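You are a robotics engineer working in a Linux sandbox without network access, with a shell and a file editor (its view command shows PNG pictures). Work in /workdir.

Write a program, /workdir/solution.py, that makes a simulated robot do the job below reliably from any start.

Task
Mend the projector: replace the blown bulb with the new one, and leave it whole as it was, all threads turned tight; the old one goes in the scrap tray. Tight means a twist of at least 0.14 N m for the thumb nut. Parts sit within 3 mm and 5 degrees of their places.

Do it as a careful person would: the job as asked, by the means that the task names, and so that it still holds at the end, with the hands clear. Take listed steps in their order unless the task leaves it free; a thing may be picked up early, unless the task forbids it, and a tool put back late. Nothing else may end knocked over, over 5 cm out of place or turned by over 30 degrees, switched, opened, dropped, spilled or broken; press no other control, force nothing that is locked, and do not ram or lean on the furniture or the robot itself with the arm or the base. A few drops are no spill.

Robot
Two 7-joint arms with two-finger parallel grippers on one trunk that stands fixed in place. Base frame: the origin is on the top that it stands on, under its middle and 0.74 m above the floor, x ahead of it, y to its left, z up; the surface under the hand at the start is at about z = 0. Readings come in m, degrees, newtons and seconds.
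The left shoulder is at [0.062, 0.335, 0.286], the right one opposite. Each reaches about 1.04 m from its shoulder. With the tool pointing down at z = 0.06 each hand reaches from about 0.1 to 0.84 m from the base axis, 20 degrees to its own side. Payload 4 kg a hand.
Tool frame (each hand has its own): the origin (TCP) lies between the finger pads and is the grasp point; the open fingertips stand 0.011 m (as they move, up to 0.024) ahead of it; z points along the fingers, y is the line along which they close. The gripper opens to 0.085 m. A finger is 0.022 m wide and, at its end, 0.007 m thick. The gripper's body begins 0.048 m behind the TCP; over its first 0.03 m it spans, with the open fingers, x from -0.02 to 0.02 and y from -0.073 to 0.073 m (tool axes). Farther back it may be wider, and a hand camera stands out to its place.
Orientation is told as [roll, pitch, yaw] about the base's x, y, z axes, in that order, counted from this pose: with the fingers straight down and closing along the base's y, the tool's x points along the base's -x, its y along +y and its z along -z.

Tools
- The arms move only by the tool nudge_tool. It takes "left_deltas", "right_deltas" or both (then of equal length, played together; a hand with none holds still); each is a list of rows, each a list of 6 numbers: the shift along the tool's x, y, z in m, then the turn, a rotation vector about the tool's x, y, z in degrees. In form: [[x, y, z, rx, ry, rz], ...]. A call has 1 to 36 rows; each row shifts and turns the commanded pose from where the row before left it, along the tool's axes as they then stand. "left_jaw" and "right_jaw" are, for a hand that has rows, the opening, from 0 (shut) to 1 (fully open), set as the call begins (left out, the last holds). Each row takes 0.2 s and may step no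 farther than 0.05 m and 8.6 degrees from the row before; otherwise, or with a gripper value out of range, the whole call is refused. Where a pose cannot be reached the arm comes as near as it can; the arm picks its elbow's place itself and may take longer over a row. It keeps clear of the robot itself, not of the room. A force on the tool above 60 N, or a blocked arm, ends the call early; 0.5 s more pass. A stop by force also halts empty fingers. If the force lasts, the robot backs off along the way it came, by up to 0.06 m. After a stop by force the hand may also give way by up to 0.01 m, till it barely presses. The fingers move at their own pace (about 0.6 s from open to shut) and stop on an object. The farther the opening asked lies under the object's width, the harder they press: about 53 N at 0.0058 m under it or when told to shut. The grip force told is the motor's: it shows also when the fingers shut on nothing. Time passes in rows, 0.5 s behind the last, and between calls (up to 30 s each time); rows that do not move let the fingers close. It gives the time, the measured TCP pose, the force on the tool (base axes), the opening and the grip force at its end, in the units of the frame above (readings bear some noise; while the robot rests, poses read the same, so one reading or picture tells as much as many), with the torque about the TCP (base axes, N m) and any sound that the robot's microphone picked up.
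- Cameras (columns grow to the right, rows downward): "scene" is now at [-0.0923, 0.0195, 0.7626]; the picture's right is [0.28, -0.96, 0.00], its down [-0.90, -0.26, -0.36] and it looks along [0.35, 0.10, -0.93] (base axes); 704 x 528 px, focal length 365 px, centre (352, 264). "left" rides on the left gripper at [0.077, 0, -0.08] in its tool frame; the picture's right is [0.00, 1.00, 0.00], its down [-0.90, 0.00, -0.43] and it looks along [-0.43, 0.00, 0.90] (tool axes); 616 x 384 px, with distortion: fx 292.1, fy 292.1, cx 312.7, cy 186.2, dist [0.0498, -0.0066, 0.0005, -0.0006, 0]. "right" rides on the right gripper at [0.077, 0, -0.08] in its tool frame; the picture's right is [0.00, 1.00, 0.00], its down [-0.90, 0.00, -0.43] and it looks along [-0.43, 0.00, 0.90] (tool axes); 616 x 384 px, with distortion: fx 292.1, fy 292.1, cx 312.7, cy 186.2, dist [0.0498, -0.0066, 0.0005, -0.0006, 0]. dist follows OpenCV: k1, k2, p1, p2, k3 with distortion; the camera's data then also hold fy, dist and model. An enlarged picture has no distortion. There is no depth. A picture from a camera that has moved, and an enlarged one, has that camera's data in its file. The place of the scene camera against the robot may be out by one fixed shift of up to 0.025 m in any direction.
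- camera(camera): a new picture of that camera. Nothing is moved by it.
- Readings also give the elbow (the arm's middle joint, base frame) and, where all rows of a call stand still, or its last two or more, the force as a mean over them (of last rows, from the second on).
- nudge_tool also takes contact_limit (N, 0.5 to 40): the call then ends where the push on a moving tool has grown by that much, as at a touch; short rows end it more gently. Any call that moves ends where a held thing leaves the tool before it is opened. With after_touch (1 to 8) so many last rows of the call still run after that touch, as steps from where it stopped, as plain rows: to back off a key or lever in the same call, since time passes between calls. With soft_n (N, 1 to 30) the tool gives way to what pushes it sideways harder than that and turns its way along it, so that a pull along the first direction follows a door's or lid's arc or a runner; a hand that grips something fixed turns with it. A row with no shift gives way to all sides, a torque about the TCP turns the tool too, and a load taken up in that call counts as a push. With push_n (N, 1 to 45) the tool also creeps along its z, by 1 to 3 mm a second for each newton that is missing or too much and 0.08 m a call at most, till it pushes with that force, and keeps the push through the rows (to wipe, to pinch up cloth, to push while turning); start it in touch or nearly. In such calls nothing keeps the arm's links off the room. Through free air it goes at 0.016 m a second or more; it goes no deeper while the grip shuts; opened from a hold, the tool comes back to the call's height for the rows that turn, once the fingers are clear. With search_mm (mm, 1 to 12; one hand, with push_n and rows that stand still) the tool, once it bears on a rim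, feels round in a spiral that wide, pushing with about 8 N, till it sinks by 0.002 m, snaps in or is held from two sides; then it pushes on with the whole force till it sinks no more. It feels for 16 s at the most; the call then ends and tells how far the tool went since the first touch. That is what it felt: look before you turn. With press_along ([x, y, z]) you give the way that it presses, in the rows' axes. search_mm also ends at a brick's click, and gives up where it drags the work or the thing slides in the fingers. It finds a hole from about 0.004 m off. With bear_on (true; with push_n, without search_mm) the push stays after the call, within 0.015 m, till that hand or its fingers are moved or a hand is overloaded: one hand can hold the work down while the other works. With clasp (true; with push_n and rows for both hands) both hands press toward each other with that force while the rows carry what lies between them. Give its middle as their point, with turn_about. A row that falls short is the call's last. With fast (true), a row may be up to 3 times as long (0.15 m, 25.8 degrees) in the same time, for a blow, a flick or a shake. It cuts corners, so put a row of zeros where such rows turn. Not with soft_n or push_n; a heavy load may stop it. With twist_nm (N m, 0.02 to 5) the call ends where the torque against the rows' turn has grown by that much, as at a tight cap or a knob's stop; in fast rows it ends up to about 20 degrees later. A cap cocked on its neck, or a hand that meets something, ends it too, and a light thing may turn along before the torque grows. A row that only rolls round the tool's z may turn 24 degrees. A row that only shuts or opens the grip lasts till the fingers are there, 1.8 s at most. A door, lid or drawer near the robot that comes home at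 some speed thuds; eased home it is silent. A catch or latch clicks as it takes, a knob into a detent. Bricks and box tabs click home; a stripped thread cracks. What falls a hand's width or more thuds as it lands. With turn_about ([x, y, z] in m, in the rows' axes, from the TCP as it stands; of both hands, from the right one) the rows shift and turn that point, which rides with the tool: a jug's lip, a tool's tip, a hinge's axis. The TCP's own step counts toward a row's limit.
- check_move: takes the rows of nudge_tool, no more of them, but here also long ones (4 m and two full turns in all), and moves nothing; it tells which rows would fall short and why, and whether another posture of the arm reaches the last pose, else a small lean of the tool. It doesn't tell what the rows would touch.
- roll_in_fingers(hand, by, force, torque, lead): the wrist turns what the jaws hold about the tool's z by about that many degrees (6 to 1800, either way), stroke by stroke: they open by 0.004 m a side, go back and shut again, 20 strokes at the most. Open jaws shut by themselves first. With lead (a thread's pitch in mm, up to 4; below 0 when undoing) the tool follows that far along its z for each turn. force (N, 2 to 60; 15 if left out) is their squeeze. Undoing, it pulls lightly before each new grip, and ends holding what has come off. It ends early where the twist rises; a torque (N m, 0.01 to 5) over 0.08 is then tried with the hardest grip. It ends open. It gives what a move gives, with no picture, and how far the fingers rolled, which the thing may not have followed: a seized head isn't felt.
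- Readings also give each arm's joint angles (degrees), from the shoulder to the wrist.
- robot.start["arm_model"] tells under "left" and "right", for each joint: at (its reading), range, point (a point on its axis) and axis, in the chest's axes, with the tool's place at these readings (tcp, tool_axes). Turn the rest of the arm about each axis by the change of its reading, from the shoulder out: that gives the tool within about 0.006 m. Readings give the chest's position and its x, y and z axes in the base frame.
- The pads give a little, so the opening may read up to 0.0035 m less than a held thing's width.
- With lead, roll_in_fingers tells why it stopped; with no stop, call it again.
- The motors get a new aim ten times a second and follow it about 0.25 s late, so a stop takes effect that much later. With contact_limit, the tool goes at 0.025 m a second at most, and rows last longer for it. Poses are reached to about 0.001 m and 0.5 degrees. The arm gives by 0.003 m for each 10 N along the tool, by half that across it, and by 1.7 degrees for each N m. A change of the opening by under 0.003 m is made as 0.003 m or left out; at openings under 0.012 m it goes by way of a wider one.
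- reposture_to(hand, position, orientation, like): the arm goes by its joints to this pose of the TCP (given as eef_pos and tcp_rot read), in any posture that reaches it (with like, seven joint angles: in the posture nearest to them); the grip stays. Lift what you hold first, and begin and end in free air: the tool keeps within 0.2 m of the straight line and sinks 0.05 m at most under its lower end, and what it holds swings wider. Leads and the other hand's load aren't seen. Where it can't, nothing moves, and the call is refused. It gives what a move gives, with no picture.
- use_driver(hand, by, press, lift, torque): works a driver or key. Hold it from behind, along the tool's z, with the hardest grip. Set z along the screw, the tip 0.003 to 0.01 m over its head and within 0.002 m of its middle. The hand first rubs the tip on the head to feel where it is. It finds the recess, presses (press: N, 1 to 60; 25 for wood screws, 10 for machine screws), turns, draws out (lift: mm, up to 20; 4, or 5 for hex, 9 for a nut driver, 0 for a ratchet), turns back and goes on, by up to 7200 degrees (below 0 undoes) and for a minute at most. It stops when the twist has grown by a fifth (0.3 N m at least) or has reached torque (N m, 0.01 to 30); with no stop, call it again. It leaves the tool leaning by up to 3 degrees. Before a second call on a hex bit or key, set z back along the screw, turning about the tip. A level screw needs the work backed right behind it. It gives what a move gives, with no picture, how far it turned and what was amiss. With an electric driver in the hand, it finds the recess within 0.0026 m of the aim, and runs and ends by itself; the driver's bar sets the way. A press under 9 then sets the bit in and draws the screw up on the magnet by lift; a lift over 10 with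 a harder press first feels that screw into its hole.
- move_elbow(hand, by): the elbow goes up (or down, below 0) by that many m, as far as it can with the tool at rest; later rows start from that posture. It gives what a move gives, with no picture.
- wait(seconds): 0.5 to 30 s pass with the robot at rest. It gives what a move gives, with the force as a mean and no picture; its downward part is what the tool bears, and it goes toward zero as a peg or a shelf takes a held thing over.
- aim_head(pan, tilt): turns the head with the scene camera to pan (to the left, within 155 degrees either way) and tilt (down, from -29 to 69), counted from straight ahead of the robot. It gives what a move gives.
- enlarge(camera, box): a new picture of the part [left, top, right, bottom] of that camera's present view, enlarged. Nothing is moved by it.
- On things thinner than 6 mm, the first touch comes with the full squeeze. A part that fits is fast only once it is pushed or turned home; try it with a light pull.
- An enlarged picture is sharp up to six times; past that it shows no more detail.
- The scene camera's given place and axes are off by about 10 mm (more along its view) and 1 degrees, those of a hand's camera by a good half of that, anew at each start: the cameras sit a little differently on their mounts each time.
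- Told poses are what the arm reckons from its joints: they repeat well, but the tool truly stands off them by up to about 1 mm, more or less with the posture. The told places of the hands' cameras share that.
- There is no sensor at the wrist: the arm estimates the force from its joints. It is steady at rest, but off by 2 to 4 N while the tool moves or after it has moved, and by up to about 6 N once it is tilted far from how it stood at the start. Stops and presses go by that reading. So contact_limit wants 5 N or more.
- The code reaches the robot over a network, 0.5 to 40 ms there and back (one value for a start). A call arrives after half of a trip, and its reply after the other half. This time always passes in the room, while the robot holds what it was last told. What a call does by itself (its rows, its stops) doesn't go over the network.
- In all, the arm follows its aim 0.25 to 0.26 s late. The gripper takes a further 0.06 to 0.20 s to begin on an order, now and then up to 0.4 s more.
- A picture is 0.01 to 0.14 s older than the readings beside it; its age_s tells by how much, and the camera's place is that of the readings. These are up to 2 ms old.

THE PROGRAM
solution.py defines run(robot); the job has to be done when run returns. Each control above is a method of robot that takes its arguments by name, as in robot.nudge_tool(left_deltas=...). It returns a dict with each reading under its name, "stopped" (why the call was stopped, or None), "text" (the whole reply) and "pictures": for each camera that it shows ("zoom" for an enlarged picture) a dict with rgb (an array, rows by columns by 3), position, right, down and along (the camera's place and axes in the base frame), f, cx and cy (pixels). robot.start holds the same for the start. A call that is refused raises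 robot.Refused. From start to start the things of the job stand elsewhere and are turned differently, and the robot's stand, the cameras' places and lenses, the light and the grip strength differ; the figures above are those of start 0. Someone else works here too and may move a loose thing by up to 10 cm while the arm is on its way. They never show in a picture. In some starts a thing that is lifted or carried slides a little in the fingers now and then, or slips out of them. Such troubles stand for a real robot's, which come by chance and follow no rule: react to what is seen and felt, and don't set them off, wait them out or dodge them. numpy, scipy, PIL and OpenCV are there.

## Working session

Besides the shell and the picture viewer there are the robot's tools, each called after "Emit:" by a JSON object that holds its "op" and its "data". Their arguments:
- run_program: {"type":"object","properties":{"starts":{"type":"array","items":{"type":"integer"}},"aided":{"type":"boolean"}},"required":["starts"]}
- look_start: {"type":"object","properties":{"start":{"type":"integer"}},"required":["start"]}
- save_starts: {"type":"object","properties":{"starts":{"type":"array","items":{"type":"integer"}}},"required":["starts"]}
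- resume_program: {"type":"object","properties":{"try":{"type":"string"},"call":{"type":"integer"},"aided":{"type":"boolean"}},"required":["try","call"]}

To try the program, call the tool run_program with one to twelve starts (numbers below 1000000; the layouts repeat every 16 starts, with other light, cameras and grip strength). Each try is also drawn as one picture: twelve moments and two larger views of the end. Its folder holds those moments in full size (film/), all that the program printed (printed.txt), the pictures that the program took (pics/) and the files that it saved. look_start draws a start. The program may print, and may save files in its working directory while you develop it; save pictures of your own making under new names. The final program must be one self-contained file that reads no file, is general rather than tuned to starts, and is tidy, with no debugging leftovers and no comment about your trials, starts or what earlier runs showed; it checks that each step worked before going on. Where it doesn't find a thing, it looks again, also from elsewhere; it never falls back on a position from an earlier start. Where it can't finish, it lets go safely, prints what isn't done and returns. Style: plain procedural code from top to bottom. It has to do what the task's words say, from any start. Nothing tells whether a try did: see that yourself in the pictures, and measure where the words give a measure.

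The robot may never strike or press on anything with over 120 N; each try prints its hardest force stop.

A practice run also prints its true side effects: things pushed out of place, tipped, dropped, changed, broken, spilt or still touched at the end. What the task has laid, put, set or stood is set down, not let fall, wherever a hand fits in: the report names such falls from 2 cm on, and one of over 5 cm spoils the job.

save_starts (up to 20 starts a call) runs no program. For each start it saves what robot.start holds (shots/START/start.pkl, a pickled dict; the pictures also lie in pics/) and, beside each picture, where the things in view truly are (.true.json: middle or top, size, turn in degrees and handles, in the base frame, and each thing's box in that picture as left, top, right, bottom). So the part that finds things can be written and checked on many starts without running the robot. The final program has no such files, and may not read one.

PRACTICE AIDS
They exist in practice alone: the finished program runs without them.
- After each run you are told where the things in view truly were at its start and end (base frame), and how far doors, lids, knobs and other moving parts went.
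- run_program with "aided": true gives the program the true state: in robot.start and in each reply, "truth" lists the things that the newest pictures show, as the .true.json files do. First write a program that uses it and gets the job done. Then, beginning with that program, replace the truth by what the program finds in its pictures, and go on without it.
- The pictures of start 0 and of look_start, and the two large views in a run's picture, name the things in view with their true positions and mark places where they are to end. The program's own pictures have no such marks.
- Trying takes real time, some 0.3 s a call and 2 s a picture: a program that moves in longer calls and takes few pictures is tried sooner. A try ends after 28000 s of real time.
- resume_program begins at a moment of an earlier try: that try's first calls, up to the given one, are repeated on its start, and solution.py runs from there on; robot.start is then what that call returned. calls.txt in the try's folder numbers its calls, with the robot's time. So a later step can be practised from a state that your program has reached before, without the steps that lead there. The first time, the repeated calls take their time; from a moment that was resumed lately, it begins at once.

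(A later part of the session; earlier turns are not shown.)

```bash
cd /workdir && cat dev/d_plan.py
```

```text
# ----------------------------------------------------------------------------- the room
# Whatever is neither bare wood nor a known thing counts as an obstacle: a wall if it is very wide,
# otherwise something as tall as a stand-up leaflet.

CELL, MAP_CORNER, MAP_SIZE = 0.01, np.array([-0.9, -1.1]), (200, 220)
CELLS = np.dstack([np.indices(MAP_SIZE).transpose(1, 2, 0) * CELL + MAP_CORNER, np.zeros(MAP_SIZE)])
FLOOR, WALL_HEIGHT, CLUTTER_HEIGHT = -0.74, 2.0, 0.28

room = {"obstacles": []}


def cover(blocks, pitch):
    """Balls that cover some blocks."""
    points = np.concatenate([box(*[np.linspace(low, high, int(np.ceil((high - low) / pitch)) + 1)
                                   for low, high in block]) for block in blocks])
    return np.c_[points, np.full(len(points), 0.6 * pitch)]


def footprints(names):
    return np.concatenate([placed(where[name], cover(SHAPES[name]["blocks"], 0.025))[:, :2] for name in names])


def in_sight(view, grid):
    """Which points of a grid a picture shows, with neither the robot nor a known thing in front."""
    balls = np.concatenate([MAST_BALLS, cover(MAST_BLOCKS, 0.03), robot_balls("left"), robot_balls("right")]
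                           + [placed(pose, cover(SHAPES[name]["blocks"], 0.025)) for name, pose in where.items()])
    eye, points = camera_pose(view)[:3, 3], grid.reshape(-1, 3)
    rays = (points - eye) / np.linalg.norm(points - eye, axis=1, keepdims=True)
    shown = inside(view, project(view, points))
    for ball in balls:
        beyond = ((ball[:3] - eye) ** 2).sum() - ball[3] ** 2
        if beyond > 0:
            shown &= rays @ (ball[:3] - eye) < np.sqrt(beyond)
    return shown.reshape(grid.shape[:2])


def on_grid(view, image, grid):
    return sample(image.astype(np.float32), project(view, grid.reshape(-1, 3)).reshape(*grid.shape[:2], 2))


def wooden(view, grid):
    return on_grid(view, view["masks"]["wood"], grid) > 0.5


def grain_mismatch(view, earlier, height):
    """How ill the grain in two pictures of one camera agrees, if all that they show is at this height."""
    eye = camera_pose(view)[:3, 3]
    grid = eye + (cv2.resize(CELLS, None, fx=3, fy=3) - eye) * (1 - height / eye[2])
    first, second = (on_grid(one, one["light"] - cv2.GaussianBlur(one["light"], (0, 0), 4), grid)
                     for one in (view, earlier))
    mismatch = np.minimum(np.abs(first - second), 0.05)
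    return cv2.blur(cv2.resize(mismatch, MAP_SIZE[::-1], interpolation=cv2.INTER_AREA), (7, 3)) + 1e-6


def distance_map(cells):
    return cv2.distanceTransform((~cells).astype(np.uint8), cv2.DIST_L2, 5) * CELL


def wide_parts(cells, radius):
    return distance_map(distance_map(~cells) > radius) <= radius


def map_room(views, earlier):
    """Map the room from a picture of each camera. Earlier pictures of the hands' cameras, from a
    little way off, tell the table from the floor, which is wooden too."""
    seen = {camera: in_sight(view, CELLS) for camera, view in views.items()}
    wood = {camera: seen[camera] & wooden(view, CELLS) for camera, view in views.items()}
    bare = np.any(list(wood.values()), axis=0)
    clutter = np.where(seen["scene"], ~wood["scene"], (seen["left"] | seen["right"]) & ~bare)
    room["obstacles"] = [(WALL_HEIGHT, distance_map(wide_parts(~bare, 0.3))),
                         (CLUTTER_HEIGHT, distance_map(wide_parts(clutter, 0.035)))]
    table, floor = np.zeros(MAP_SIZE, bool), np.zeros(MAP_SIZE, bool)
    for hand in SIDE:
        ratio = grain_mismatch(views[hand], earlier[hand], 0) / grain_mismatch(views[hand], earlier[hand], FLOOR)
        table |= wide_parts(wood[hand] & (ratio < 0.9), 0.02)
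        floor |= wide_parts(wood[hand] & (ratio > 1), 0.03)
    under = cdist(CELLS.reshape(-1, 3)[:, :2], footprints(where)).min(axis=1).reshape(MAP_SIZE) < 0.045
    room["free"] = np.minimum(distance_map(wide_parts(~(table | under), 0.02)), distance_map(floor) - 0.035)


def on_map(layer, points):
    i, j = np.clip(((points[:, :2] - MAP_CORNER) / CELL).round(), 0, np.array(MAP_SIZE) - 1).astype(int).T
    return layer[i, j]


# ----------------------------------------------------------------------------- keeping clear

HOVER, SLACK = 0.06, 0.013


class NoWay(RuntimeError):
    pass


def rest_pose(hand):
    """High up and out of the other arm's way, with the camera looking down on the table."""
    return tool_pose([0.42, 0.33 * SIDE[hand], 0.6], 0, -20)


def gripper_balls(width):
    return np.r_[HAND_BALLS + [0, 0, 0, 0.002], finger_balls(width)]


def surroundings(hand, without=None):
    """The boxes and balls that a hand has to keep clear of while the other one is at rest."""
    frames, halves = [], []
    standing = [(pose, SHAPES[name]["blocks"]) for name, pose in where.items() if name != without]
    for pose, blocks in standing + [(np.eye(4), MAST_BLOCKS)]:
        frames += [np.linalg.inv(pose @ shift(*block.mean(axis=1)))[:3] for block in blocks]
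        halves += [np.ptp(block, axis=1) / 2 for block in blocks]
    idle = other(hand)
    balls = np.r_[MAST_BALLS, column_balls(idle), arm_balls(idle, posture(idle, rest_pose(idle))),
                  placed(rest_pose(idle), gripper_balls(FULL_OPENING))]
    return {"hand": hand, "frames": np.concatenate(frames), "halves": np.concatenate(halves),
            "balls": balls, "column": column_balls(hand)}


def gaps(around, joints, gear):
    """The room left about each ball of an arm and of the gear that rides with its tool."""
    hand = around["hand"]
    tool, arm = placed(links(hand, joints)[2], gear), arm_balls(hand, joints)
    balls = np.r_[tool, arm[2:]]
    middles = balls[:, :3]
    local = middles @ around["frames"][:, :3].T + around["frames"][:, 3]
    beyond = np.maximum(np.abs(local) - around["halves"], 0).reshape(len(balls), -1, 3)
    left = [middles[:, 2], np.sqrt((beyond ** 2).sum(axis=2).min(axis=1)),
            (cdist(middles, around["balls"][:, :3]) - around["balls"][:, 3]).min(axis=1)]
    left += [np.hypot(on_map(layer, middles), np.maximum(middles[:, 2] - height, 0))
             for height, layer in room["obstacles"]]
    own = np.r_[around["column"], arm[:6]]
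    to_itself = (cdist(tool[:, :3], own[:, :3]) - own[:, 3]).min(axis=1)
    left.append(np.r_[to_itself, np.ones(len(arm) - 2)])
    return np.min(left, axis=0) - balls[:, 3]


def effort(around, pose, gear, lift=HOVER, start=None):
    """How cramped it is to come straight down to a pose, and how far from a posture; infinite if it can't be done."""
    hand, total, before = around["hand"], 0.0, None
    for height in (0, lift / 2, lift):
        joints = posture(hand, raised(pose, height), np.zeros(7) if before is None else before)
        if joints is None or (before is not None and np.abs(joints - before).max() > 30):
            return np.inf
        left = gaps(around, joints, gear)
        if left.min() < 0:
            return np.inf
        total += 0.03 * np.exp(-left / 0.012).sum() + np.exp((np.abs(joints) - JOINT_LIMITS) / 8).sum() / 3
        total += 0.3 * np.exp(-left[:len(HAND_BALLS)] / 0.008).sum()
        total += 0.15 * (joints[4] / 90) ** 4 + np.exp((30 - joints[3]) / 12) / 3
        total += 2 * sum(np.abs(joints - failed).max() < 10 for failed in rig["failed postures"][hand])
        before = joints
    return total if start is None else total + strides(start, joints) / 40


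def waypoints(around, ends, gear):
    """Postures that a way may pass through: the one at rest, some above its ends, and some that
    lead from its ends to ever more room."""
    hand, dice = around["hand"], np.random.default_rng(0)

    def room_at(joints):
        usable = (np.abs(joints) < JOINT_LIMITS).all() and joints[3] > 20 and joints[1] > -15
        return gaps(around, joints, gear).min() if usable else -1.0

    postures = [posture(hand, rest_pose(hand))]
    for end, far in (ends, ends[::-1]):
        postures += [posture(hand, raised(links(hand, end)[2], height), end) for height in (0.04, 0.1, 0.2)]
        for joints in (end, end):
            for size in (0.5, 0.5, 1, 1, 1, 1.5, 2):
                joints = max(joints + size * dice.normal(size=(16, 7)) * [4, 4, 0, 5, 8, 8, 12], key=room_at)
                postures += [joints, np.r_[joints[:4], far[4:]], np.r_[far[0], joints[1:]]]
    return [joints for joints in postures if joints is not None and room_at(joints) > 0]


def strides(first, second):
    return np.abs((second - first) / [2, 2, 2, 2, 4, 4, 8]).max()


def crowding(around, first, second, gear, least):
    """How near to things the arm passes between two postures; infinite if nearer than least.
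    To carry a load high up or past the table's edge counts too."""
    total = 0.0
    for joints in np.linspace(second, first, int(strides(first, second)) + 1, endpoint=False):
        left = gaps(around, joints, gear).min()
        if left < least:
            return np.inf
        total += 40 * np.exp(-left / 0.01)
        if rig["load"]:
            point = links(around["hand"], joints)[2][None, :3, 3]
            total += 15 * max(point[0, 2] - 0.12, 0) + 4 * (on_map(room["free"], point)[0] < 0.02)
    return total


def route(hand, goal, gear):
    """A short way with room to spare to a pose, as the postures to pass through."""
    around, now, end = surroundings(hand), reading(hand, "joint angles"), posture(hand, goal)
    if end is None:
        raise RuntimeError("the %s hand can't reach its goal" % hand)
    least = min(0.004, gaps(around, now, gear).min(), gaps(around, end, gear).min()) - 0.002
    stops = [now, end] + waypoints(around, (now, end), gear)
    queue, reached = [(0.0, 0.0, True, [0])], set()
    while queue:
        estimate, cost, checked, way = heapq.heappop(queue)
        last = way[-1]
        if last in reached:
            continue
        if not checked:
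            extra = crowding(around, stops[way[-2]], stops[last], gear, least)
            if extra < np.inf:
                heapq.heappush(queue, (estimate + extra, cost + extra, True, way))
        elif last == 1:
            return [stops[index] for index in way]
        else:
            reached.add(last)
            for index, joints in enumerate(stops):
                so_far = cost + 8 + strides(stops[last], joints)
                heapq.heappush(queue, (so_far + 1.5 * strides(joints, end) + 8 * (index != 1), so_far, False,
                                       way + [index]))
    raise NoWay("the %s hand has no clear way to its goal" % hand)


# ----------------------------------------------------------------------------- grips and places


def facing(pose, tool):
    """The pose of a round thing, turned about its own axis so that its y lies along the tool's."""
    return pose @ turn("z", bearing((np.linalg.inv(pose) @ tool)[:3, 1]) - 90)


def top_grip(name, pose, heading, lean=0.0):
    """The tool's pose for taking an upright thing from above."""
    shape = SHAPES[name]
    return tool_pose(apply(pose, [0, 0, shape["pinch"]]), heading, lean) @ shift(z=0.012 - fingertip(shape["width"]))


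def hood_grips(pose):
    """The ways to take the hood, however it rests, across its width or its height."""
    for axis, way, lean in itertools.product((1, 2), (1, -1), range(-60, 61, 15)):
        across, width = way * pose[:3, axis], 2 * HOOD["half"][axis]
        if abs(across[2]) < 0.5:
            tool = (shift(*pose[:3, 3]) @ turn("z", bearing(across) - 90) @ turn("x", np.degrees(np.arcsin(across[2])))
                    @ turn("y", lean) @ FINGERS_DOWN)
            nearest = apply(np.linalg.inv(tool) @ pose, hull_points("hood"))[:, 2].min()
            yield abs(lean) / 30 + axis - 1, width, tool @ shift(z=nearest + 0.034 - fingertip(width))


def grips(name, pose):
    """The ways to take a thing, each as a cost, the width between the fingers and the tool's pose."""
    shape = SHAPES[name]
    radius, _, half = shape["half"]
    if name == "hood":
        yield from hood_grips(pose)
        return
    if upright(pose):
        for heading, lean in itertools.product(range(0, 360, 15), (0,) if shape is NUT else (0, 15, -15, 30, -30)):
            yield abs(lean) / 30, shape["width"], top_grip(name, pose, heading, lean)
        return
    if pose[2, 2] < -0.8:
        for heading, lean in itertools.product(range(0, 360, 15), (15, 30)):
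            tip = pose[:3, 3] + [0, 0, 0.002 + 0.011 * np.sin(np.radians(lean)) - half]
            yield lean / 15, shape["width"], tool_pose(tip, heading, lean) @ shift(z=-fingertip(shape["width"]))
        return
    sideways = [(0, *choice) for choice in itertools.product(range(-60, 61, 15), (0, 10, -10))]
    endways = [(90, lean, 0) for lean in range(-40, 41, 5)]
    for way, (across, lean, roll) in itertools.product((1, -1), sideways + endways):
        width = 2 * half if across else shape["width"]
        along = 0 if across else max(shape["waist"] - 0.011 * way * np.sin(np.radians(lean)), 0.0115 - half)
        tool = (shift(*apply(pose, [0, 0, along])) @ turn("z", bearing(way * pose[:3, 2]) + across)
                @ turn("x", roll) @ turn("y", lean) @ FINGERS_DOWN)
        corner = 0.011 * abs(tool[2, 0]) + ((width + SLACK) / 2 + 0.007) * abs(tool[2, 1])
        past = (radius - 0.003 - corner) / -tool[2, 2]
        if past > -0.0005:
            yield abs(lean) / 100 + abs(roll) / 10 + across / 60, width, tool @ shift(z=past - fingertip(width))


def hold_in(tool, name, width):
    """A thing's pose in the frame of the tool that takes it."""
    round_grip = SHAPES[name]["round"] and width == SHAPES[name]["width"]
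    return np.linalg.inv(tool) @ (facing(where[name], tool) if round_grip else where[name])


def lift_for(name):
    return 0.105 if name == "hood" else HOVER


def best_goal(around, name, width, hold, start, goals, bound=np.inf):
    """The cheapest of the goals (cost, pose of the thing) for a thing held in this way."""
    gear, to_tool, best = gripper_balls(width + SLACK), np.linalg.inv(hold), (bound, None)
    for extra, goal in goals:
        if extra >= best[0]:
            break
        tool = goal @ to_tool
        if tool[2, 2] < -0.2:
            best = min(best, (extra + effort(around, tool, gear, lift_for(name), start), goal), key=lambda x: x[0])
    return best


def plan(name, goals):
    """The hand, width and tool pose with which a thing is best taken to one of the goals."""
    around, options = {hand: surroundings(hand, name) for hand in SIDE}, {}
    for hand, (cost, width, tool) in itertools.product(SIDE, grips(name, where[name])):
        cost += effort(around[hand], tool, gripper_balls(width + SLACK), lift_for(name))
        cost += 0.2 * (hand != rig["hand"])
        kind = (hand, *hold_in(tool, name, width).round(3).ravel())
        if cost < options.get(kind, (np.inf,))[0]:
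            options[kind] = (cost, hand, width, tool)
    bound, best = np.inf, None
    for cost, hand, width, tool in sorted(options.values(), key=lambda option: option[0]):
        rest, goal = best_goal(around[hand], name, width, hold_in(tool, name, width), posture(hand, tool),
                               goals, bound - cost)
        if goal is not None:
            bound, best = cost + rest, (hand, width, tool)
    if best is None:
        raise NoWay("no hand has room to move the " + name)
    return best


def laid_on(name, spots, tilt):
    """Goals for a thing on spots (cost, x, y, height), at an angle from upright."""
    goals = []
    for yaw in range(0, 360, 20):
        attitude = turn("z", yaw) @ turn("y", tilt)
        low = apply(attitude, hull_points(name))[:, 2].min()
        goals += [(cost, shift(x, y, level - low) @ attitude) for cost, x, y, level in spots]
    return goals


def table_spots(name):
    """Spots with room for a thing; those in front, near the projector and far from all else cost least."""
    radius = np.linalg.norm(SHAPES[name]["half"][:2] if name == "hood" else SHAPES[name]["half"])
    points = CELLS[::3, ::3][room["free"][::3, ::3] > radius]
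    apart = cdist(points[:, :2], np.vstack([footprints(set(where) - mounted - {name})] + rig["bad spots"]))
    apart = apart.min(axis=1) - radius
    costs = (3 * np.exp(-apart / 0.03) + 1.5 * np.exp((radius - on_map(room["free"], points)) / 0.02)
             + 2.5 * np.linalg.norm(points[:, :2] - where["projector"][:2, 3], axis=1)
             + 8 * np.maximum(0.1 - points[:, 0], 0))
    return sorted((cost, *point) for cost, point in zip(costs[apart > 0.015], points[apart > 0.015]))[:150]


def serving_hands(name):
    """The hands that reach a part's place on the projector."""
    place = home(name)
    return [hand for hand in SIDE if posture(hand, top_grip(name, place, outward(hand, place[:3, 3]))) is not None]


def to_table(name):
    """Goals from which a part can be taken to the projector: upright, or lying where it can be stood up."""
    gear, spots, usable = gripper_balls(SHAPES[name]["width"] + SLACK), table_spots(name), []
    around, hands = {hand: surroundings(hand, name) for hand in SIDE}, serving_hands(name)
    for cost, x, y, level in spots:
        standing = shift(x, y, SHAPES[name]["half"][2])
        again = min((effort(around[hand], top_grip(name, standing, heading), gear)
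                     for hand in hands for heading in range(0, 360, 60)), default=np.inf)
        if again < np.inf:
            usable.append((cost + again / 2, x, y, level))
    goals = laid_on(name, usable, 0)
    for tilt in (90, -90) if name == "hood" else (90, 105) if name in NUTS else (90,):
        for cost, lying in laid_on(name, spots[::4], tilt):
            leaning = [tool_pose(lying[:3, 3] + [0, 0, 0.015], bearing(lying[:3, 2]) + back, lean)
                       for back, lean in ((0, 30), (180, -45))]
            again = min(effort(around[hand], tool, gear) for hand in SIDE for tool in leaning)
            if again < np.inf:
                goals.append((5 + cost + again, lying))
    return sorted(goals, key=lambda goal: goal[0])


def to_tray(name):
    """Goals in the middle of the tray, the flattest first."""
    return [goal for cost, tilt in ((0, 90), (0.2, 75), (0.5, 60), (1.2, 45), (8, 0)) for side in (1, -1)
            for goal in laid_on(name, [(cost, *where["tray"][:2, 3], TRAY_FLOOR)], side * tilt)]


def to_projector(name):
    return [(0, home(name) @ turn("z", yaw)) for yaw in range(0, 360, 15 if SHAPES[name]["round"] else 360)]
```

```bash
cd /workdir && sed -n 1,400p dev/e_job.py
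```

```text
# ----------------------------------------------------------------------------- going places


def travel(hand, pose, width=None):
    """Take a hand, with what it holds, through free air to a pose; the other one goes to rest first.
    If the jaws are to be set to a width, they travel at the narrower of the two openings."""
    if rig["hand"] != hand:
        retire()
        rig["hand"] = hand
        set_projector(rig["projector by"].get(hand, where["projector"]))
    if width and width < reading(hand, "gripper_width") - 0.002:
        set_jaws(hand, width)
    gear, load = gripper_balls(float(reading(hand, "gripper_width"))), rig["load"]
    if load:
        gear = np.r_[gear, placed(load["hold"], cover(SHAPES[load["name"]]["blocks"], 0.025))]
    try:
        stops = route(hand, pose, gear)
        for first, second in zip(stops, stops[1:]):
            for joints in np.linspace(first, second, int(np.abs(second - first).sum() / 150) + 2)[1:]:
                reposture(hand, links(hand, joints)[2], joints)
    except (NoWay, rig["robot"].Refused):
        rig["failed postures"][hand].append(posture(hand, pose))
        raise
    if width:
        set_jaws(hand, width)


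def retire():
    if rig["hand"]:
        travel(rig["hand"], rest_pose(rig["hand"]))
        rig["hand"] = None


def true_up(hand, pose):
    """A short move to a pose; a hand that is not where it was sent reckons it from where it is."""
    if distance(measured(hand), aim(hand)) > 0.0012:
        rig["aim"][hand] = measured(hand)
    if np.abs(row_between(aim(hand), pose) / [0.0002, 0.0002, 0.0002, 0.2, 0.2, 0.2]).max() > 1:
        move(hand, pose)


def feel_down(hand, height, force, stride):
    """Go straight down to a height. Returns how far above it a touch stopped the hand, or None."""
    goal = raised(aim(hand), height - aim(hand)[2, 3])
    if not move(hand, goal, stride=stride, contact_limit=force):
        return None
    return aim(hand)[2, 3] - height


def heard(sound):
    return sound in rig["now"]["text"]


# ----------------------------------------------------------------------------- looking about


def set_projector(pose):
    where["projector"] = pose
    where.update({name: home(name) for name in mounted})


def survey():
    """Find the things and map the room from the poses of rest."""
    retire()
    earlier = {}
    for hand in SIDE:
        behind = shift(-0.05) @ rest_pose(hand)
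        reposture(hand, behind, posture(hand, behind))
        earlier[hand] = look(hand)
        move(hand, rest_pose(hand))
    command("aim_head", pan=0, tilt=69)
    views = {camera: look(camera) for camera in ("left", "right", "scene")}
    where.clear()
    for name in ("projector", "tray", "holder", "new bulb"):
        found = [(view, seek(view, name)) for view in views.values()]
        found = [(likeness(view, name, pose) - (view["camera"] == "scene"), pose)
                 for view, pose in found if pose is not None]
        if found:
            where[name] = max(found, key=lambda match: match[0])[1]
        elif name == "projector":
            raise RuntimeError("the projector isn't in sight")
    set_projector(where["projector"])
    seen = seek(views["scene"], "projector")
    if seen is not None:
        rig["camera error"]["scene"][:3] += (where["projector"] - seen)[:3, 3] @ views["scene"]["mount"][:3, :3]
    map_room(views, earlier)


def circle_projector(hand):
    """Pictures of the projector from all round."""
    around, gear, views = surroundings(hand), gripper_balls(FULL_OPENING), []
    for swing, along, height in ((120, 1, 0.235), (40, -1, 0.3), (-40, 1, 0.3), (-120, -1, 0.235)):
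        point = apply(where["projector"], [0.045 * along, 0, height])
        poses = [tool_pose(point, outward(hand, point) + swing + more) for more in (0, 25, -25)]
        pose = min(poses, key=lambda pose: effort(around, pose, gear))
        if effort(around, pose, gear) < np.inf:
            travel(hand, pose, FULL_OPENING)
            views.append(look(hand))
    if not views:
        raise RuntimeError("the %s hand has no room above the projector" % hand)
    return views


def calibrate(hand):
    """Learn how a hand's camera sits on its mount, and where that hand finds the projector."""
    views = circle_projector(hand)
    found = [matches(view, "projector") for view in views]
    found = [best[0][1] for best in found if best and best[0][0] > SURE]
    if len(found) < 3:
        raise RuntimeError("the %s hand has too few views of the projector" % hand)
    middle = np.median([row_between(found[0], pose) for pose in found], axis=0)
    rig["projector by"][hand] = fit_projector(views, found[0] @ step(middle), camera_too=True)
    set_projector(rig["projector by"][hand])


def move_projector(pose):
    change = pose @ np.linalg.inv(where["projector"])
    rig["projector by"] = {hand: change @ seen for hand, seen in rig["projector by"].items()}
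    set_projector(pose)


def sight_projector(view):
    """Follow the projector if a picture shows that it has been moved."""
    before = where["projector"]
    pose = fit([view], "projector", before, before, (0.005, 0.005, 0, 0, 0, 2))
    if likeness(view, "projector", pose) < SURE / 2:
        pose = seek(view, "projector")
    if pose is None:
        pose = seek(look("scene"), "projector")
    if pose is not None and np.abs(row_between(before, pose) / [0.002, 0.002, 1, 1, 1, 2]).max() > 1:
        move_projector(pose)


def measure_projector():
    """Take the projector's place afresh and closely, as pulling and pressing may have shifted it."""
    views = circle_projector(rig["hand"] or serving_hands("hood")[0])
    sight_projector(views[-1])
    move_projector(fit_projector(views, where["projector"], camera_too=False))


def look_down_on(spot):
    """A picture from straight above a spot, or None if no hand has room there."""
    point, around = np.r_[spot[:2], 0.25], {hand: surroundings(hand) for hand in SIDE}
    cost, hand, heading = min(
        (effort(around[hand], tool_pose(point, heading), gripper_balls(FULL_OPENING), 0) + (hand != rig["hand"]),
         hand, heading) for hand in SIDE for heading in range(0, 360, 30))
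    if cost > 6:
        return None
    travel(hand, tool_pose(point, heading), FULL_OPENING)
    return look(hand)


def viewpoints(near):
    """Fresh pictures from ever more places, beginning near a point."""
    if rig["hand"]:
        yield look(rig["hand"])
    yield look_down_on(near)
    yield look("scene")
    yield look(other(rig["hand"] or "left"))
    spots = CELLS[5::20, 10::20][room["free"][5::20, 10::20] > 0]
    yield from map(look_down_on, sorted(spots, key=lambda spot: np.linalg.norm(spot[:2] - near[:2])))
    retire()
    for pan in (60, 130, -130, -60, 0):
        command("aim_head", pan=pan, tilt=69)
        yield look("scene")


def examine(name):
    """Look at a nut or the hood slantwise from several sides, to learn which way up it is."""
    point, size = where[name][:3, 3], np.linalg.norm(SHAPES[name]["half"])
    gear, height, tours = gripper_balls(FULL_OPENING), 0.11 + size, {}
    for hand in SIDE:
        around, tours[hand] = surroundings(hand), []
        for side in outward(hand, point) + np.array([-135, -45, 45, 135]):
            poses = [tool_pose(point, side + more) @ shift(back, 0, -up) for more in (0, 25, -25)
                     for back, up in ((0.8 * height - 0.01, height), (0.4 * height, height + 0.06))]
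            costs = [effort(around, pose, gear, 0) + index % 2 for index, pose in enumerate(poses)]
            tours[hand] += [poses[np.argmin(costs)]] * (min(costs) < 6)
    hand, views = max(SIDE, key=lambda hand: len(tours[hand]) + 0.5 * (hand == rig["hand"])), []
    for pose in tours[hand]:
        travel(hand, pose, FULL_OPENING)
        views.append(look_closer(look(hand), point, min(5, 0.12 / size)))
    if views:
        where[name] = attitude_seen(views, name, point)
        if max(likeness(view, name, where[name]) for view in views) < SURE:
            doubt(name)
            raise RuntimeError("what looked like the %s is something else" % name)


def find(name):
    """Search for a thing whose place isn't known."""
    if name in where:
        return
    for view in filter(None, viewpoints(rig["last seen"].get(name, where["projector"])[:3, 3])):
        pose = seek(view, name)
        if pose is not None:
            where[name] = pose
            if name == "hood" or name in NUTS:
                examine(name)
            return
    rig["false leads"].pop(name, None)
    raise RuntimeError("the %s can't be found" % name)


def lose(name):
    mounted.discard(name)
    if name in where:
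        rig["last seen"][name] = where.pop(name)


def doubt(name):
    """Give up a thing's place; a place that has been given up twice is ruled out."""
    rig["false leads"].setdefault(name, []).append(where[name])
    lose(name)


def sight(view, name):
    """Take a thing's place afresh from a near picture. Returns how it has moved."""
    before = where[name]
    if name in mounted:
        sight_projector(view)
        if SHAPES[name] is NUT and likeness(view, name, raised(home(name), rig["rise"][name])) < SURE / 3:
            lose(name)
            raise RuntimeError("the %s isn't on its post" % name)
        return where[name] @ np.linalg.inv(before)
    pose = fit_resting([view], name, before)
    expected = likeness(view, name, pose, lead=0) + (0.15 if distance(pose, before) < 0.006 else 0.05)
    score, pose = max([(expected, pose)] + matches(view, name, like=before), key=lambda match: match[0])
    if score < SURE:
        doubt(name)
        raise RuntimeError("the %s isn't where it was" % name)
    if not SHAPES[name]["round"] and pose[:3, 0] @ before[:3, 0] < 0:
        pose = pose @ HALF_TURN
    elif SHAPES[name]["round"] and abs(pose[2, 2]) > 0.8:
        pose = shift(*(pose - before)[:3, 3]) @ before
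    where[name] = pose
    return pose @ np.linalg.inv(before)


def review(view):
    """Refine the places of the tray and the holder, where a picture shows them from near."""
    for name in {"tray", "holder"} & set(where):
        if distance(camera_pose(view), where[name]) < 0.35:
            pose = fit_resting([view], name, where[name])
            if likeness(view, name, pose) > SURE:
                where[name] = pose


# ----------------------------------------------------------------------------- taking and setting down

SQUEEZE = 0.006


def reach(name, choose):
    """Bring the open fingers round a thing, in the way (hand, width, tool pose) that choose gives."""
    for _ in range(5):
        find(name)
        try:
            hand, width, tool = choose()
        except NoWay:
            if name not in mounted:
                doubt(name)
            raise
        travel(hand, raised(tool, HOVER), width + SLACK)
        view = look(hand)
        goal = sight(view, name) @ tool
        review(view)
        if (distance(goal, tool) < 0.015 and np.linalg.norm(row_between(goal, tool)[3:]) < 10
                and effort(surroundings(hand, name), goal, gripper_balls(width + SLACK)) < np.inf):
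            break
    else:
        raise RuntimeError("the %s doesn't stay in its place" % name)
    true_up(hand, raised(goal, HOVER))
    short = feel_down(hand, goal[2, 3], 10, 0.01)
    if short is not None and short > 0.003:
        raise RuntimeError("the fingers met something %.0f mm above the %s" % (1000 * short, name))
    true_up(hand, goal)
    return hand, width


def grasp(hand, name, width, squeeze=SQUEEZE):
    opening = set_jaws(hand, width - squeeze)
    if not -0.0045 < opening - width < 0.003:
        raise RuntimeError("the fingers closed to %.1f mm on the %s" % (1000 * opening, name))


def lift(hand, name, width):
    """Take up what the fingers grip; from here on it is the hand's load."""
    start, pose, was_mounted = aim(hand), where[name], name in mounted
    rig["load"] = {"name": name, "hand": hand, "width": width, "hold": hold_in(measured(hand), name, width)}
    lose(name)
    if move(hand, raised(start, lift_for(name)), stride=0.005, contact_limit=15):
        move(hand, start, stride=0.005, contact_limit=15)
        let_go(pose)
        if was_mounted:
            mounted.add(name)
        raise RuntimeError("the %s sticks" % name)
    watch_load()


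def watch_load():
    """Check that the load is still there; of the hood, see how far it has slid down in the fingers."""
    load = rig["load"]
    name, hand = load["name"], load["hand"]
    if reading(hand, "gripper_width") < load["width"] - 0.0045:
        raise RuntimeError("the %s has slipped out" % name)
    if name == "hood":
        view, tool = look(hand), measured(hand)
        slid = [raised(tool @ load["hold"], -slide) for slide in np.arange(0, 0.034, 0.002)]
        pose = max(slid, key=lambda pose: likeness(view, name, pose))
        load["hold"] = np.linalg.inv(tool) @ fit([view], name, pose, pose, (0.003, 0.001, 0.006, 0.5, 3, 0.5))


def pick_up(name, goals):
    hand, width = reach(name, lambda: plan(name, goals(name)))
    grasp(hand, name, width)
    lift(hand, name, width)


def bring(goals):
    """Carry the load to above the best of its goals, and return that goal."""
    load = rig["load"]
    name, hand = load["name"], load["hand"]
    _, goal = best_goal(surroundings(hand, name), name, load["width"], load["hold"],
                        reading(hand, "joint angles"), goals(name))
    if goal is None:
        raise RuntimeError("there is no room to put the %s down" % name)
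    travel(hand, raised(goal @ np.linalg.inv(load["hold"]), lift_for(name)))
    return goal


def lower(goal):
    """Lower the load to its goal till it touches. Returns how far above the goal it came to rest."""
    watch_load()
    load = rig["load"]
    hand, tool = load["hand"], goal @ np.linalg.inv(load["hold"])
    for height, force, stride in ((0.015, 8, 0.005), (-0.008, 6, 0.002)):
        above = aim(hand)[2, 3] - tool[2, 3]
        if above > height:
            true_up(hand, raised(tool, above))
            if feel_down(hand, tool[2, 3] + height, force, stride) is not None:
                break
    watch_load()
    return (measured(hand) @ load["hold"])[2, 3] - goal[2, 3]


def let_go(pose):
    """Open the fingers and rise clear; the load is now at this pose."""
    load, rig["load"] = rig["load"], None
    where[load["name"]] = pose
    set_jaws(load["hand"], load["width"] + SLACK)
    move(load["hand"], raised(aim(load["hand"]), HOVER), stride=0.015)


def at_rest(name, pose):
    """The pose in which a thing comes to rest when it is let go at this one."""
    x, y, z = pose[:3, 3]
    radius, _, half = SHAPES[name]["half"]
    level = ground(name, (x, y, z))
    if pose[2, 2] > 0.95:
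        return shift(x, y, level + half) @ turn("z", bearing(pose[:3, 0]))
    return shift(x, y, level + radius) @ turn("z", bearing(pose[:3, 2])) @ turn("y", 90)


def set_on_table():
    name, hand = rig["load"]["name"], rig["load"]["hand"]
    goal = bring(to_table)
    if lower(goal) > 0.02:
        rig["bad spots"].append(goal[:2, 3])
        raise RuntimeError("something is in the way of the %s on the table" % name)
    let_go(at_rest(name, goal))
    sight(look(hand), name)


def clear_away(name):
    """See to it that a part is off the projector and rests on the table."""
    find(name)
    if name in mounted or within("projector", where[name][:3, 3], 0.118, 0.075, 0.0235):
        pick_up(name, to_table)
        set_on_table()


def stand_up(name):
    """See to it that a part stands upright on the table, where a hand can take it from above."""
    for _ in range(5):
        find(name)
        if upright(where[name]):
            return
        pick_up(name, to_table)
        set_on_table()
        lose(name)
    raise RuntimeError("the %s won't stand" % name)


# ----------------------------------------------------------------------------- the nuts

TIGHT = 0.3
```

```bash
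cd /workdir && sed -n 401,700p dev/e_job.py; cat dev/off.py; cat lg.sh pm.py
```

```text
def nut_grip(name, heading):
    return top_grip(name, raised(home(name), rig["rise"][name]), heading)


def turning_room(name):
    """The hand with the widest room to turn a nut, and the two headings at the ends of that room."""
    gear, options = gripper_balls(NUT["width"] + 0.009), []
    for hand in SIDE:
        around = surroundings(hand, name)
        headings = outward(hand, home(name)[:3, 3]) + np.arange(-150, 151, 10)
        costs = np.array([effort(around, nut_grip(name, heading), gear) for heading in headings])
        for first, count in itertools.product(range(len(headings)), (21, 17, 13, 9, 5)):
            arc = costs[first:first + count]
            if len(arc) == count:
                options.append((arc.max() + 40 / count + 0.3 * (hand != rig["hand"]), hand,
                                headings[first], headings[first + count - 1]))
    cost, hand, low, high = min(options)
    if cost == np.inf:
        raise RuntimeError("no hand has room to turn the " + name)
    return hand, low, high


def reach_nut(name, sign):
    """Bring the open fingers round a nut, wound back for a stroke; returns the hand and the stroke."""
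    hand, low, high = turning_room(name)
    reach(name, lambda: (hand, NUT["width"], nut_grip(name, (low + high) / 2)))
    spin(hand, -sign * (high - low) / 2, width=NUT["width"] + 0.009)
    return hand, sign * (high - low)


def wind_back(hand, name, stroke):
    spin(hand, -stroke, width=NUT["width"] + 0.009)
    true_up(hand, nut_grip(name, bearing(aim(hand)[:3, 0])))


def comes_off(hand):
    """Pull lightly at what the fingers grip, to feel whether it follows."""
    start, before = aim(hand), measured(hand)[2, 3]
    move(hand, raised(start, 0.003))
    follows = measured(hand)[2, 3] - before > 0.002
    move(hand, start)
    return follows


def take_nut_off(name):
    if name not in mounted:
        return clear_away(name)
    hand, stroke = reach_nut(name, -1)
    turned_by = rig["rise"][name] / PITCH * 360
    while turned_by < 4000:
        grasp(hand, name, NUT["width"], squeeze=NUT["width"])
        rise = min(rig["rise"][name] - stroke / 360 * PITCH, THREAD)
        spin(hand, stroke, advance=rig["rise"][name] - rise)
        rig["rise"][name], turned_by = rise, turned_by - stroke
        if turned_by > 2100 and comes_off(hand):
            where[name] = raised(home(name), THREAD)
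            lift(hand, name, NUT["width"])
            set_on_table()
            return
        wind_back(hand, name, stroke)
    raise RuntimeError("the %s doesn't come off" % name)


def pull_tight(hand, name):
    """Turn a nut on by a short stroke. Returns whether it withstood the twist that makes it tight."""
    start = aim(hand)
    reply = command("roll_in_fingers", hand=hand, by=40, force=25, torque=TIGHT, lead=1000 * PITCH)
    rig["aim"][hand] = measured(hand)
    set_jaws(hand, NUT["width"] + 0.009)
    true_up(hand, start)
    return "torque asked" in (reply["stopped"] or "")


def seated(hand, name):
    """Feel with the fingertips whether the top of a nut is as low as it should be."""
    top = home(name)[2, 3] + NUT["half"][2] + fingertip(0.013)
    move(hand, raised(aim(hand), top + 0.012 - aim(hand)[2, 3]), stride=0.015)
    set_jaws(hand, 0.013)
    feel_down(hand, top - 0.005, 6, 0.002)
    above = measured(hand)[2, 3] - top
    move(hand, raised(aim(hand), HOVER), stride=0.015)
    return abs(above) < 0.003


def tighten(name):
    """Run a nut down with a soft grip, then pull it tight. Returns whether it sits tight on the hood."""
    hand, stroke = reach_nut(name, 1)
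    turned_by = (THREAD - rig["rise"][name]) / PITCH * 360
    while turned_by < 4000:
        grasp(hand, name, NUT["width"], squeeze=0.004)
        rise = max(rig["rise"][name] - stroke / 360 * PITCH, 0)
        move(hand, raised(aim(hand), -0.001))
        spin(hand, stroke, advance=rig["rise"][name] - rise)
        rig["rise"][name], turned_by = rise, turned_by + stroke
        wind_back(hand, name, stroke)
        if turned_by > 2400 and pull_tight(hand, name) and pull_tight(hand, name):
            return seated(hand, name)
    move(hand, raised(aim(hand), HOVER), stride=0.015)
    return False


def screw_on(name):
    put_on(name)
    if not tighten(name):
        take_nut_off(name)
        raise RuntimeError("the %s didn't run down its thread" % name)


# ----------------------------------------------------------------------------- the hood and the bulbs


def in_tray(name):
    return name in where and within("tray", where[name][:3, 3], 0.058, 0.043) and where[name][2, 3] < 0.028


def pull_out(hand, name):
    """Pull at a bulb, a little harder each time, till its socket lets go."""
    start, unloaded = aim(hand), reading(hand, "wrist_force")[2]
    hold = hold_in(measured(hand), name, BULB["width"])
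    for height in np.arange(0.004, 0.033, 0.004):
        move(hand, raised(start, height), stride=0.002)
        if heard("pop") or (height > 0.01 and unloaded - reading(hand, "wrist_force")[2] < 7):
            mounted.discard(name)
            where[name] = measured(hand) @ hold
            return
    move(hand, start, stride=0.002)
    raise RuntimeError("the %s sticks in its socket" % name)


def scrap(name):
    """See to it that the old bulb, from its socket or from wherever it lies, comes to lie in the tray."""
    for _ in range(4):
        find("tray")
        view = look_down_on(where["tray"][:3, 3])
        if view:
            sight(view, "tray")
        if name not in mounted:
            lose(name)
        find(name)
        if in_tray(name):
            return
        hand, width = reach(name, lambda: plan(name, to_tray(name)))
        grasp(hand, name, width, squeeze=width)
        if distance(where[name], home(name)) < 0.01:
            pull_out(hand, name)
        lift(hand, name, width)
        goal = bring(to_tray)
        moved = sight(look(hand), "tray") @ goal
        if lower(moved if distance(moved, goal) < 0.012 else bring(to_tray)) > 0.02:
            raise RuntimeError("the %s met something above the tray" % name)
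        let_go(at_rest(name, moved))
    raise RuntimeError("the %s doesn't stay in the tray" % name)


def feel_for_hole(goal, radius):
    """Feel about with the load for the way in. Returns the goal, shifted to where the load sank."""
    hand = rig["load"]["hand"]
    down, before = aim(hand)[:3, :3].T @ [0, 0, -1], measured(hand)[2, 3]
    command("nudge_tool", **{hand + "_deltas": [[0.0] * 6]}, push_n=8, search_mm=radius,
            press_along=down.round(3).tolist())
    rig["aim"][hand] = measured(hand)
    if before - measured(hand)[2, 3] < 0.002:
        move(hand, raised(aim(hand), 0.003))
        return goal
    return shift(*(measured(hand) @ rig["load"]["hold"] - goal)[:2, 3]) @ goal


def press_home(hand):
    """Press the bulb down till it snaps in; if that isn't heard, try it with a light pull."""
    set_jaws(hand, 0)
    for _ in range(14):
        move(hand, raised(aim(hand), -0.002))
        snapped = heard("snap")
        if snapped or reading(hand, "wrist_force")[2] > 49:
            break
    move(hand, raised(aim(hand), measured(hand)[2, 3] - aim(hand)[2, 3]))
    if not snapped and comes_off(hand):
        raise RuntimeError("the bulb hasn't snapped in")


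def put_on(name):
    """Put a part in its place on the projector."""
    if name in mounted:
        return
    stand_up(name)
    measure_projector()
    pick_up(name, to_projector)
    goal = bring(to_projector)
    if SHAPES[name] is NUT:
        goal, rig["rise"][name] = raised(goal, THREAD), THREAD
    allowed, above = 0.0095 if name == "new bulb" else 0.0035, lower(goal)
    for radius in (4, 4, 6):
        if above > allowed:
            goal = feel_for_hole(goal, radius)
            above = lower(goal)
    if name in NUTS and above < -0.003:
        rig["load"]["hold"] = rig["load"]["hold"] @ turn("y", 180)
        raise RuntimeError("the %s finds no thread, so it must be upside down" % name)
    if not -0.005 < above < allowed:
        raise RuntimeError("the %s stands %.0f mm off its place" % (name, 1000 * above))
    if name == "new bulb":
        press_home(rig["load"]["hand"])
    let_go(home(name))
    mounted.add(name)


# ----------------------------------------------------------------------------- the job


def recover():
    """After a trouble: rise clear, and set down what the hand still holds."""
    hand, load = rig["hand"], rig["load"]
    if hand is None:
        return
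    command("wait", seconds=1.0)
    rig["aim"][hand] = measured(hand)
    opening = float(reading(hand, "gripper_width"))
    if load and opening < load["width"] - 0.0045:
        rig["last seen"][load["name"]] = measured(hand)
        rig["load"] = load = None
    if not load and reading(hand, "grasp_force") > 5:
        set_jaws(hand, opening + SLACK)
    around, gear = surroundings(hand), gripper_balls(opening)
    for height in np.arange(0, 0.13, 0.02):
        joints = posture(hand, raised(aim(hand), height + 0.02))
        if joints is None or gaps(around, joints, gear).min() > 0.08:
            break
    move(hand, raised(aim(hand), height), stride=0.01, contact_limit=20)
    if load:
        set_on_table()


def let_go_here():
    """Lower a load that can't be taken anywhere onto what is under it."""
    if rig["load"]:
        hand = rig["load"]["hand"]
        feel_down(hand, 0.0, 8, 0.005)
        let_go(measured(hand) @ rig["load"]["hold"])


def attempt(action, *arguments):
    """Carry out a step, beginning it anew after each trouble. Returns whether it got done."""
    for count in range(12):
        try:
            if count:
                recover()
            action(*arguments)
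            return True
        except (RuntimeError, rig["robot"].Refused) as trouble:
            print("Trouble:", trouble)
    return False


STEPS = [
    ("find the projector", survey),
    ("set the left camera", calibrate, "left"),
    ("set the right camera", calibrate, "right"),
    ("find the things", survey),
    ("stand the new bulb up", stand_up, "new bulb"),
    ("take the front nut off", take_nut_off, "front nut"),
    ("take the rear nut off", take_nut_off, "rear nut"),
    ("take the hood off", clear_away, "hood"),
    ("lay the old bulb in the tray", scrap, "old bulb"),
    ("push the new bulb in", put_on, "new bulb"),
    ("put the hood on", put_on, "hood"),
    ("screw the front nut tight", screw_on, "front nut"),
    ("screw the rear nut tight", screw_on, "rear nut"),
    ("see that the old bulb is still in the tray", scrap, "old bulb"),
    ("take the hands away", retire)]


def run(robot):
    rig.update({"robot": robot, "now": robot.start, "hand": None, "load": None, "cast": {}, "false leads": {},
                "last seen": {}, "projector by": {}, "bad spots": [], "rise": {"front nut": 0.0, "rear nut": 0.0},
                "failed postures": {hand: [] for hand in SIDE},
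                "camera error": {camera: np.zeros(6) for camera in ("left", "right", "scene")}})
    rig["aim"] = {hand: measured(hand) for hand in SIDE}
    mounted.clear()
    mounted.update(("front nut", "rear nut", "hood", "old bulb"))
    for index, (_, action, *arguments) in enumerate(STEPS):
        if not attempt(action, *arguments):
            if not attempt(recover):
                attempt(let_go_here)
            attempt(retire)
            print("Not done:", "; ".join(what for what, *_ in STEPS[index:-1]))
            return
    print("The projector is mended.")
import json,glob,os,re,pickle,sys,time
def loadpic(path):
    path=path.replace('.png','').replace('.json','')
    j=json.load(open(path+'.json')); j['rgb']=cv2.imread(path+'.png')[...,::-1].copy(); return j
def loadview(path,cam=None):
    p=loadpic(path); cam=cam or re.search(r'_(left|right|scene|zoom)',os.path.basename(path)).group(1)
    v=make_view(cam,p); v['bgr']=p['rgb'][...,::-1].copy(); v['path']=path; return v
def reset():
    rig['camera error']={c:np.zeros(6) for c in('left','right','scene')}; rig['false leads']={}; rig['cast']={}; where.clear(); mounted.clear(); mounted.update(('hood','front nut','rear nut','old bulb'))
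reset()
TRUE={}
for s in range(16):
    T={}
    for f in glob.glob(f'/workdir/shots/{s}/pics/*.true.json'):
        for t in json.load(open(f))['things']: T[t['name']]=t
    TRUE[s]=T
TRAYS={0:(.249,.281,-81),1:(.161,-.178,95),2:(.064,-.166,99),3:(.276,.303,-79),4:(.211,.302,-66),5:(.214,-.192,82),6:(.307,.287,-82),7:(.272,-.321,96),8:(.23,-.156,116),9:(.272,-.173,87),10:(.125,-.179,117),11:(.085,-.185,96),12:(.202,.254,-93),13:(.198,-.143,103),14:(.228,-.203,64),15:(.26,.287,-101)}
RUNS=sorted(glob.glob('/workdir/runs/01[23]_start*'),key=lambda r:int(r.split('start')[-1])%16)
def startno(r): return int(r.split('start')[-1])
def pics(r): return sorted(p for p in glob.glob(r+'/pics/*.png') if '/000_' not in p)
def true_projector(s):
    t=TRUE[s%16]['lamp hood']; return shift(t['centre'][0],t['centre'][1],0)@turn('z',t['yaw']+180)
def true_world(s):
    b=TRUE[s%16]['new bulb']; t=TRAYS[s%16]; P=true_projector(s)
    return {'projector':P,'new bulb':shift(*b['centre'][:2],.0125)@turn('z',b['yaw']+180)@turn('y',90),'tray':shift(t[0],t[1],.014)@turn('z',t[2]),'holder':P@shift(-.21,.01,.009)}
def rectify(v,T,z,ur,vr,res):
    u,w=np.meshgrid(np.arange(*ur,res),np.arange(vr[1],vr[0],-res))
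    px=project(v,apply(T,np.c_[u.ravel(),w.ravel(),np.full(u.size,z)])).reshape(*u.shape,2)
    return sample(v['bgr'],px)
def tile(ims,cols):
    H=max(i.shape[0] for i in ims);W=max(i.shape[1] for i in ims); rows=(len(ims)+cols-1)//cols
    M=np.zeros((rows*H,cols*W,3),np.uint8)
    for k,i in enumerate(ims):
        r,c=divmod(k,cols); M[r*H:r*H+i.shape[0],c*W:c*W+i.shape[1]]=i
    return M
def overlay(v,name,pose,im=None,k=1):
    if im is None: im=cv2.resize(v['bgr'],None,fx=k,fy=k)
    for pts,_ in pieces(name,'parts')+pieces(name,'details'):
        for u in project(v,outline(v,apply(pose,pts))[0]): cv2.circle(im,tuple(int(round((a+.5)*k-.5)) for a in u),0 if k==1 else 1,(255,0,255),-1)
    return im
def yawof(P): return bearing(P[:3,0]) if upright(P) else bearing(P[:3,2])
np.set_printoptions(precision=4,suppress=True,linewidth=160)
NAMES = {'hood': 'lamp hood', 'new bulb': 'new bulb', 'old bulb': 'blown', 'front nut': 'thumb nut', 'rear nut': 'thumb nut', 'tray': 'scrap tray', 'holder': 'bulb holder'}
def snaps(run):
    r='/workdir/runs/'+run; F=sorted(pics(r),key=lambda p:int(p.split('/')[-1].split('_')[0])); out=[]
    with open(r+'/snaps.pkl','rb') as f:
        while 1:
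            try: s=pickle.load(f)
            except EOFError: break
            s['path']=F[s['n']-1] if s['n']<=len(F) else None; s['run']=run; out.append(s)
    rm=next((s['room'] for s in out if s['room']),None)
    for s in out: s['room']=rm
    return [s for s in out if s['path']]
def restore(s):
    rig.clear(); rig.update(s['rig']); where.clear(); where.update(s['where']); mounted.clear(); mounted.update(s['mounted'])
    if s['room']: room.update(s['room'])
    return loadview(s['path'],s['camera'])
def true_of(s,name,near):
    c=[t for t in s['truth'] or [] if NAMES.get(name,'?') in t['name'] and 'centre' in t and not t['name'].startswith('goal')]
    return min(c,key=lambda t:np.linalg.norm(np.array(t['centre'])-near),default=None)
def allruns(*pats): return [os.path.basename(r) for p in pats for r in sorted(glob.glob('/workdir/runs/%s*'%p))]
#!/bin/bash
# lg.sh run pattern before after
grep -n -B${3:-3} -A${4:-3} -E "$2" runs/$1/log.txt | sed -E 's/ q\[[^]]*\]//; s/; the commanded pose is now.*//; s/  +/ /g' | cut -c1-${W:-190}
"""montage: pm.py run:pic,pic run:pic ..."""
import cv2,glob,sys,numpy as np
ims=[]
for a in sys.argv[1:]:
    r,ns=a.split(':'); F=sorted((p for p in glob.glob(f'runs/{r}/pics/*.png') if '/000_' not in p),key=lambda p:int(p.split('/')[-1].split('_')[0]))
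    for n in ns.split(','):
        i=cv2.resize(cv2.imread(F[int(n)-1]),(616,384)); cv2.putText(i,f'{r} {n}',(5,18),0,.6,(0,255,0),1); ims.append(i)
c=min(3,len(ims))
while len(ims)%c: ims.append(np.zeros_like(ims[0]))
cv2.imwrite('pics/a.png',np.vstack([np.hstack(ims[i:i+c]) for i in range(0,len(ims),c)]))
```

```bash
cd /workdir && cat dev/t27.py dev/t24.py; ls runs | tail -14; grep -n "STEP\|TROUBLE" runs/019_start67/log.txt | head -40 | cut -c1-150
```

```text
for f in ('a_motion','b_things','c_sight','d_plan','e_job','off'): exec(open('/workdir/dev/'+f+'.py').read())
S=snaps('019_start64'); s=S[-1]; restore(s); name='new bulb'; print({k:v[:3,3].round(3).tolist() for k,v in where.items()}); where.setdefault(name,true_world(0)[name]); print(where[name][:3,3])
rig['failed postures']={h:[] for h in SIDE}
o=[]
for hand in SIDE:
    ar=surroundings(hand,name)
    for c,w,tool in grips(name,where[name]):
        g=gripper_balls(w+SLACK); e=effort(ar,tool,g)
        if e<np.inf:
            gs=[]
            for h in (0,.06):
                B=placed(raised(tool,h),g); d=(cdist(B[:,:3],ar['balls'][:,:3])-ar['balls'][:,3]-B[:,3:]); i,j=np.unravel_index(d.argmin(),d.shape); gs.append('%.0f(b%d/%d)'%(d.min()*1e3,i,j))
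            o.append((c+e,hand,w,Rotation.from_matrix(tool[:3,:3]@np.diag([-1.,1,-1])).as_euler('xyz',degrees=True).round(),gs))
for x in sorted(o,key=lambda x:x[0])[:14]: print('%.1f'%x[0],*x[1:])
print(len(o))
for f in ('a_motion','b_things','c_sight','d_plan','off'): exec(open('/workdir/dev/'+f+'.py').read())
name=sys.argv[1]; ims=[]; fp=[]; rows=[]
def tpose(t,name):
    c=t['centre']
    if t.get('tilt',0)<30: return shift(*c)
    return shift(*c)@turn('z',t['yaw']+(180 if name=='new bulb' else -90))@turn('y',90)
for run in allruns(*sys.argv[2:]):
    S=snaps(run); seen=set()
    for s in S:
        if s['rig']['load'] and s['rig']['load']['name']==name: continue
        if name in s['mounted'] or not s['truth'] or 'projector' not in s['where'] or len(s['rig']['projector by'])<2: continue
        if not any(k in s['stack'] for k in (('scrap',) if name=='old bulb' else ('stand_up','put_on'))): continue
        if s['camera']=='scene': continue
        v=restore(s); rig['false leads']={}; where.pop(name,None)
        key=tuple(camera_pose(v)[:3,3].round(2))+(round(v['focal']),)
        if key in seen: continue
        seen.add(key)
        t=true_of(s,name,np.zeros(3)); m=matches(v,name); L=-1; el=d=0
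        if t:
            P=tpose(t,name); P=max([P,P@turn('x',180)],key=lambda p:likeness(v,name,p)); e=camera_pose(v)[:3,3]-P[:3,3]; d=np.linalg.norm(e); el=np.degrees(np.arcsin(e[2]/d))
            if inside(v,project(v,P[:3,3]))[0] and 0.06*v['focal']/d>30:
                L=max([sc for sc,p in m if distance(p,P)<0.015]+[0]); rows.append((L,likeness(v,name,P),el,d))
                if L<0.6:
                    u=project(v,P[:3,3])[0].astype(int); h=int(0.06*v['focal']/d)
                    im=cv2.copyMakeBorder(overlay(v,name,P),400,400,400,400,0)[u[1]+400-h:u[1]+400+h,u[0]+400-h:u[0]+400+h]; im=cv2.resize(im,(180,180))
                    cv2.putText(im,'%s %d %.2f %.2f el%d'%(run[9:],s['n'],L,rows[-1][1],el),(3,14),0,.45,(0,255,0),1); ims.append((L,im))
        for sc,p in m:
            if sc>0.33 and (not t or np.linalg.norm(p[:3,3]-t['centre'])>0.02):
                d=distance(camera_pose(v),p); u=project(v,p[:3,3])[0].astype(int); h=min(399,int(0.06*v['focal']/d))
                if h<30: continue
                im=cv2.copyMakeBorder(overlay(v,name,p),400,400,400,400,0)[u[1]+400-h:u[1]+400+h,u[0]+400-h:u[0]+400+h]; im=cv2.resize(im,(180,180))
                cv2.putText(im,'FP %s %d %.2f'%(run[9:],s['n'],sc),(3,14),0,.45,(0,0,255),1); fp.append((-sc,im)); break
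R=np.array(rows); print(len(R),'true; hist',np.histogram(R[:,0],np.arange(0,1.01,.1))[0],'high views',np.histogram(R[R[:,2]>55,0],np.arange(0,1.01,.1))[0],'FP',np.sort([-f[0] for f in fp])[::-1][:12].round(2))
ims.sort(key=lambda x:x[0]); fp.sort(key=lambda x:x[0])
cv2.imwrite('/workdir/pics/a.png',tile([i for _,i in ims[::max(1,len(ims)//30)][:30]]+[i for _,i in fp[:20]],10))
018_start62
018_start63
019_start64
019_start65
019_start66
019_start67
019_start68
019_start70
019_start71
019_start72
019_start73
019_start74
019_start76
019_start78
1:=== STEP survey
36:=== STEP calibrate left
51:=== STEP calibrate right
68:=== STEP survey
105:=== STEP stand_up new bulb
156:=== STEP take_nut_off front nut
216:=== STEP take_nut_off rear nut
275:=== STEP clear_away hood
313:=== STEP scrap old bulb
358:=== STEP put_on new bulb
402:=== STEP put_on hood
449:=== STEP screw_on front nut
576:=== STEP screw_on rear nut
605:!!! TROUBLE the left hand stopped: stopped (left hand): the held thing left the tool; the commanded pose is now the measured one
676:!!! TROUBLE the rear nut doesn't stay in its place
775:!!! TROUBLE the rear nut stands -6 mm off its place
1010:!!! TROUBLE the left hand stopped: stopped in row 8 (left hand): the held thing left the tool; the commanded pose is now the measured one
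1089:!!! TROUBLE the rear nut stands -6 mm off its place
1148:!!! TROUBLE the rear nut isn't on its post
1169:!!! TROUBLE no hand has room to move the rear nut
1271:!!! TROUBLE the rear nut stands -6 mm off its place
1272:=== STEP recover
1286:=== STEP retire
```

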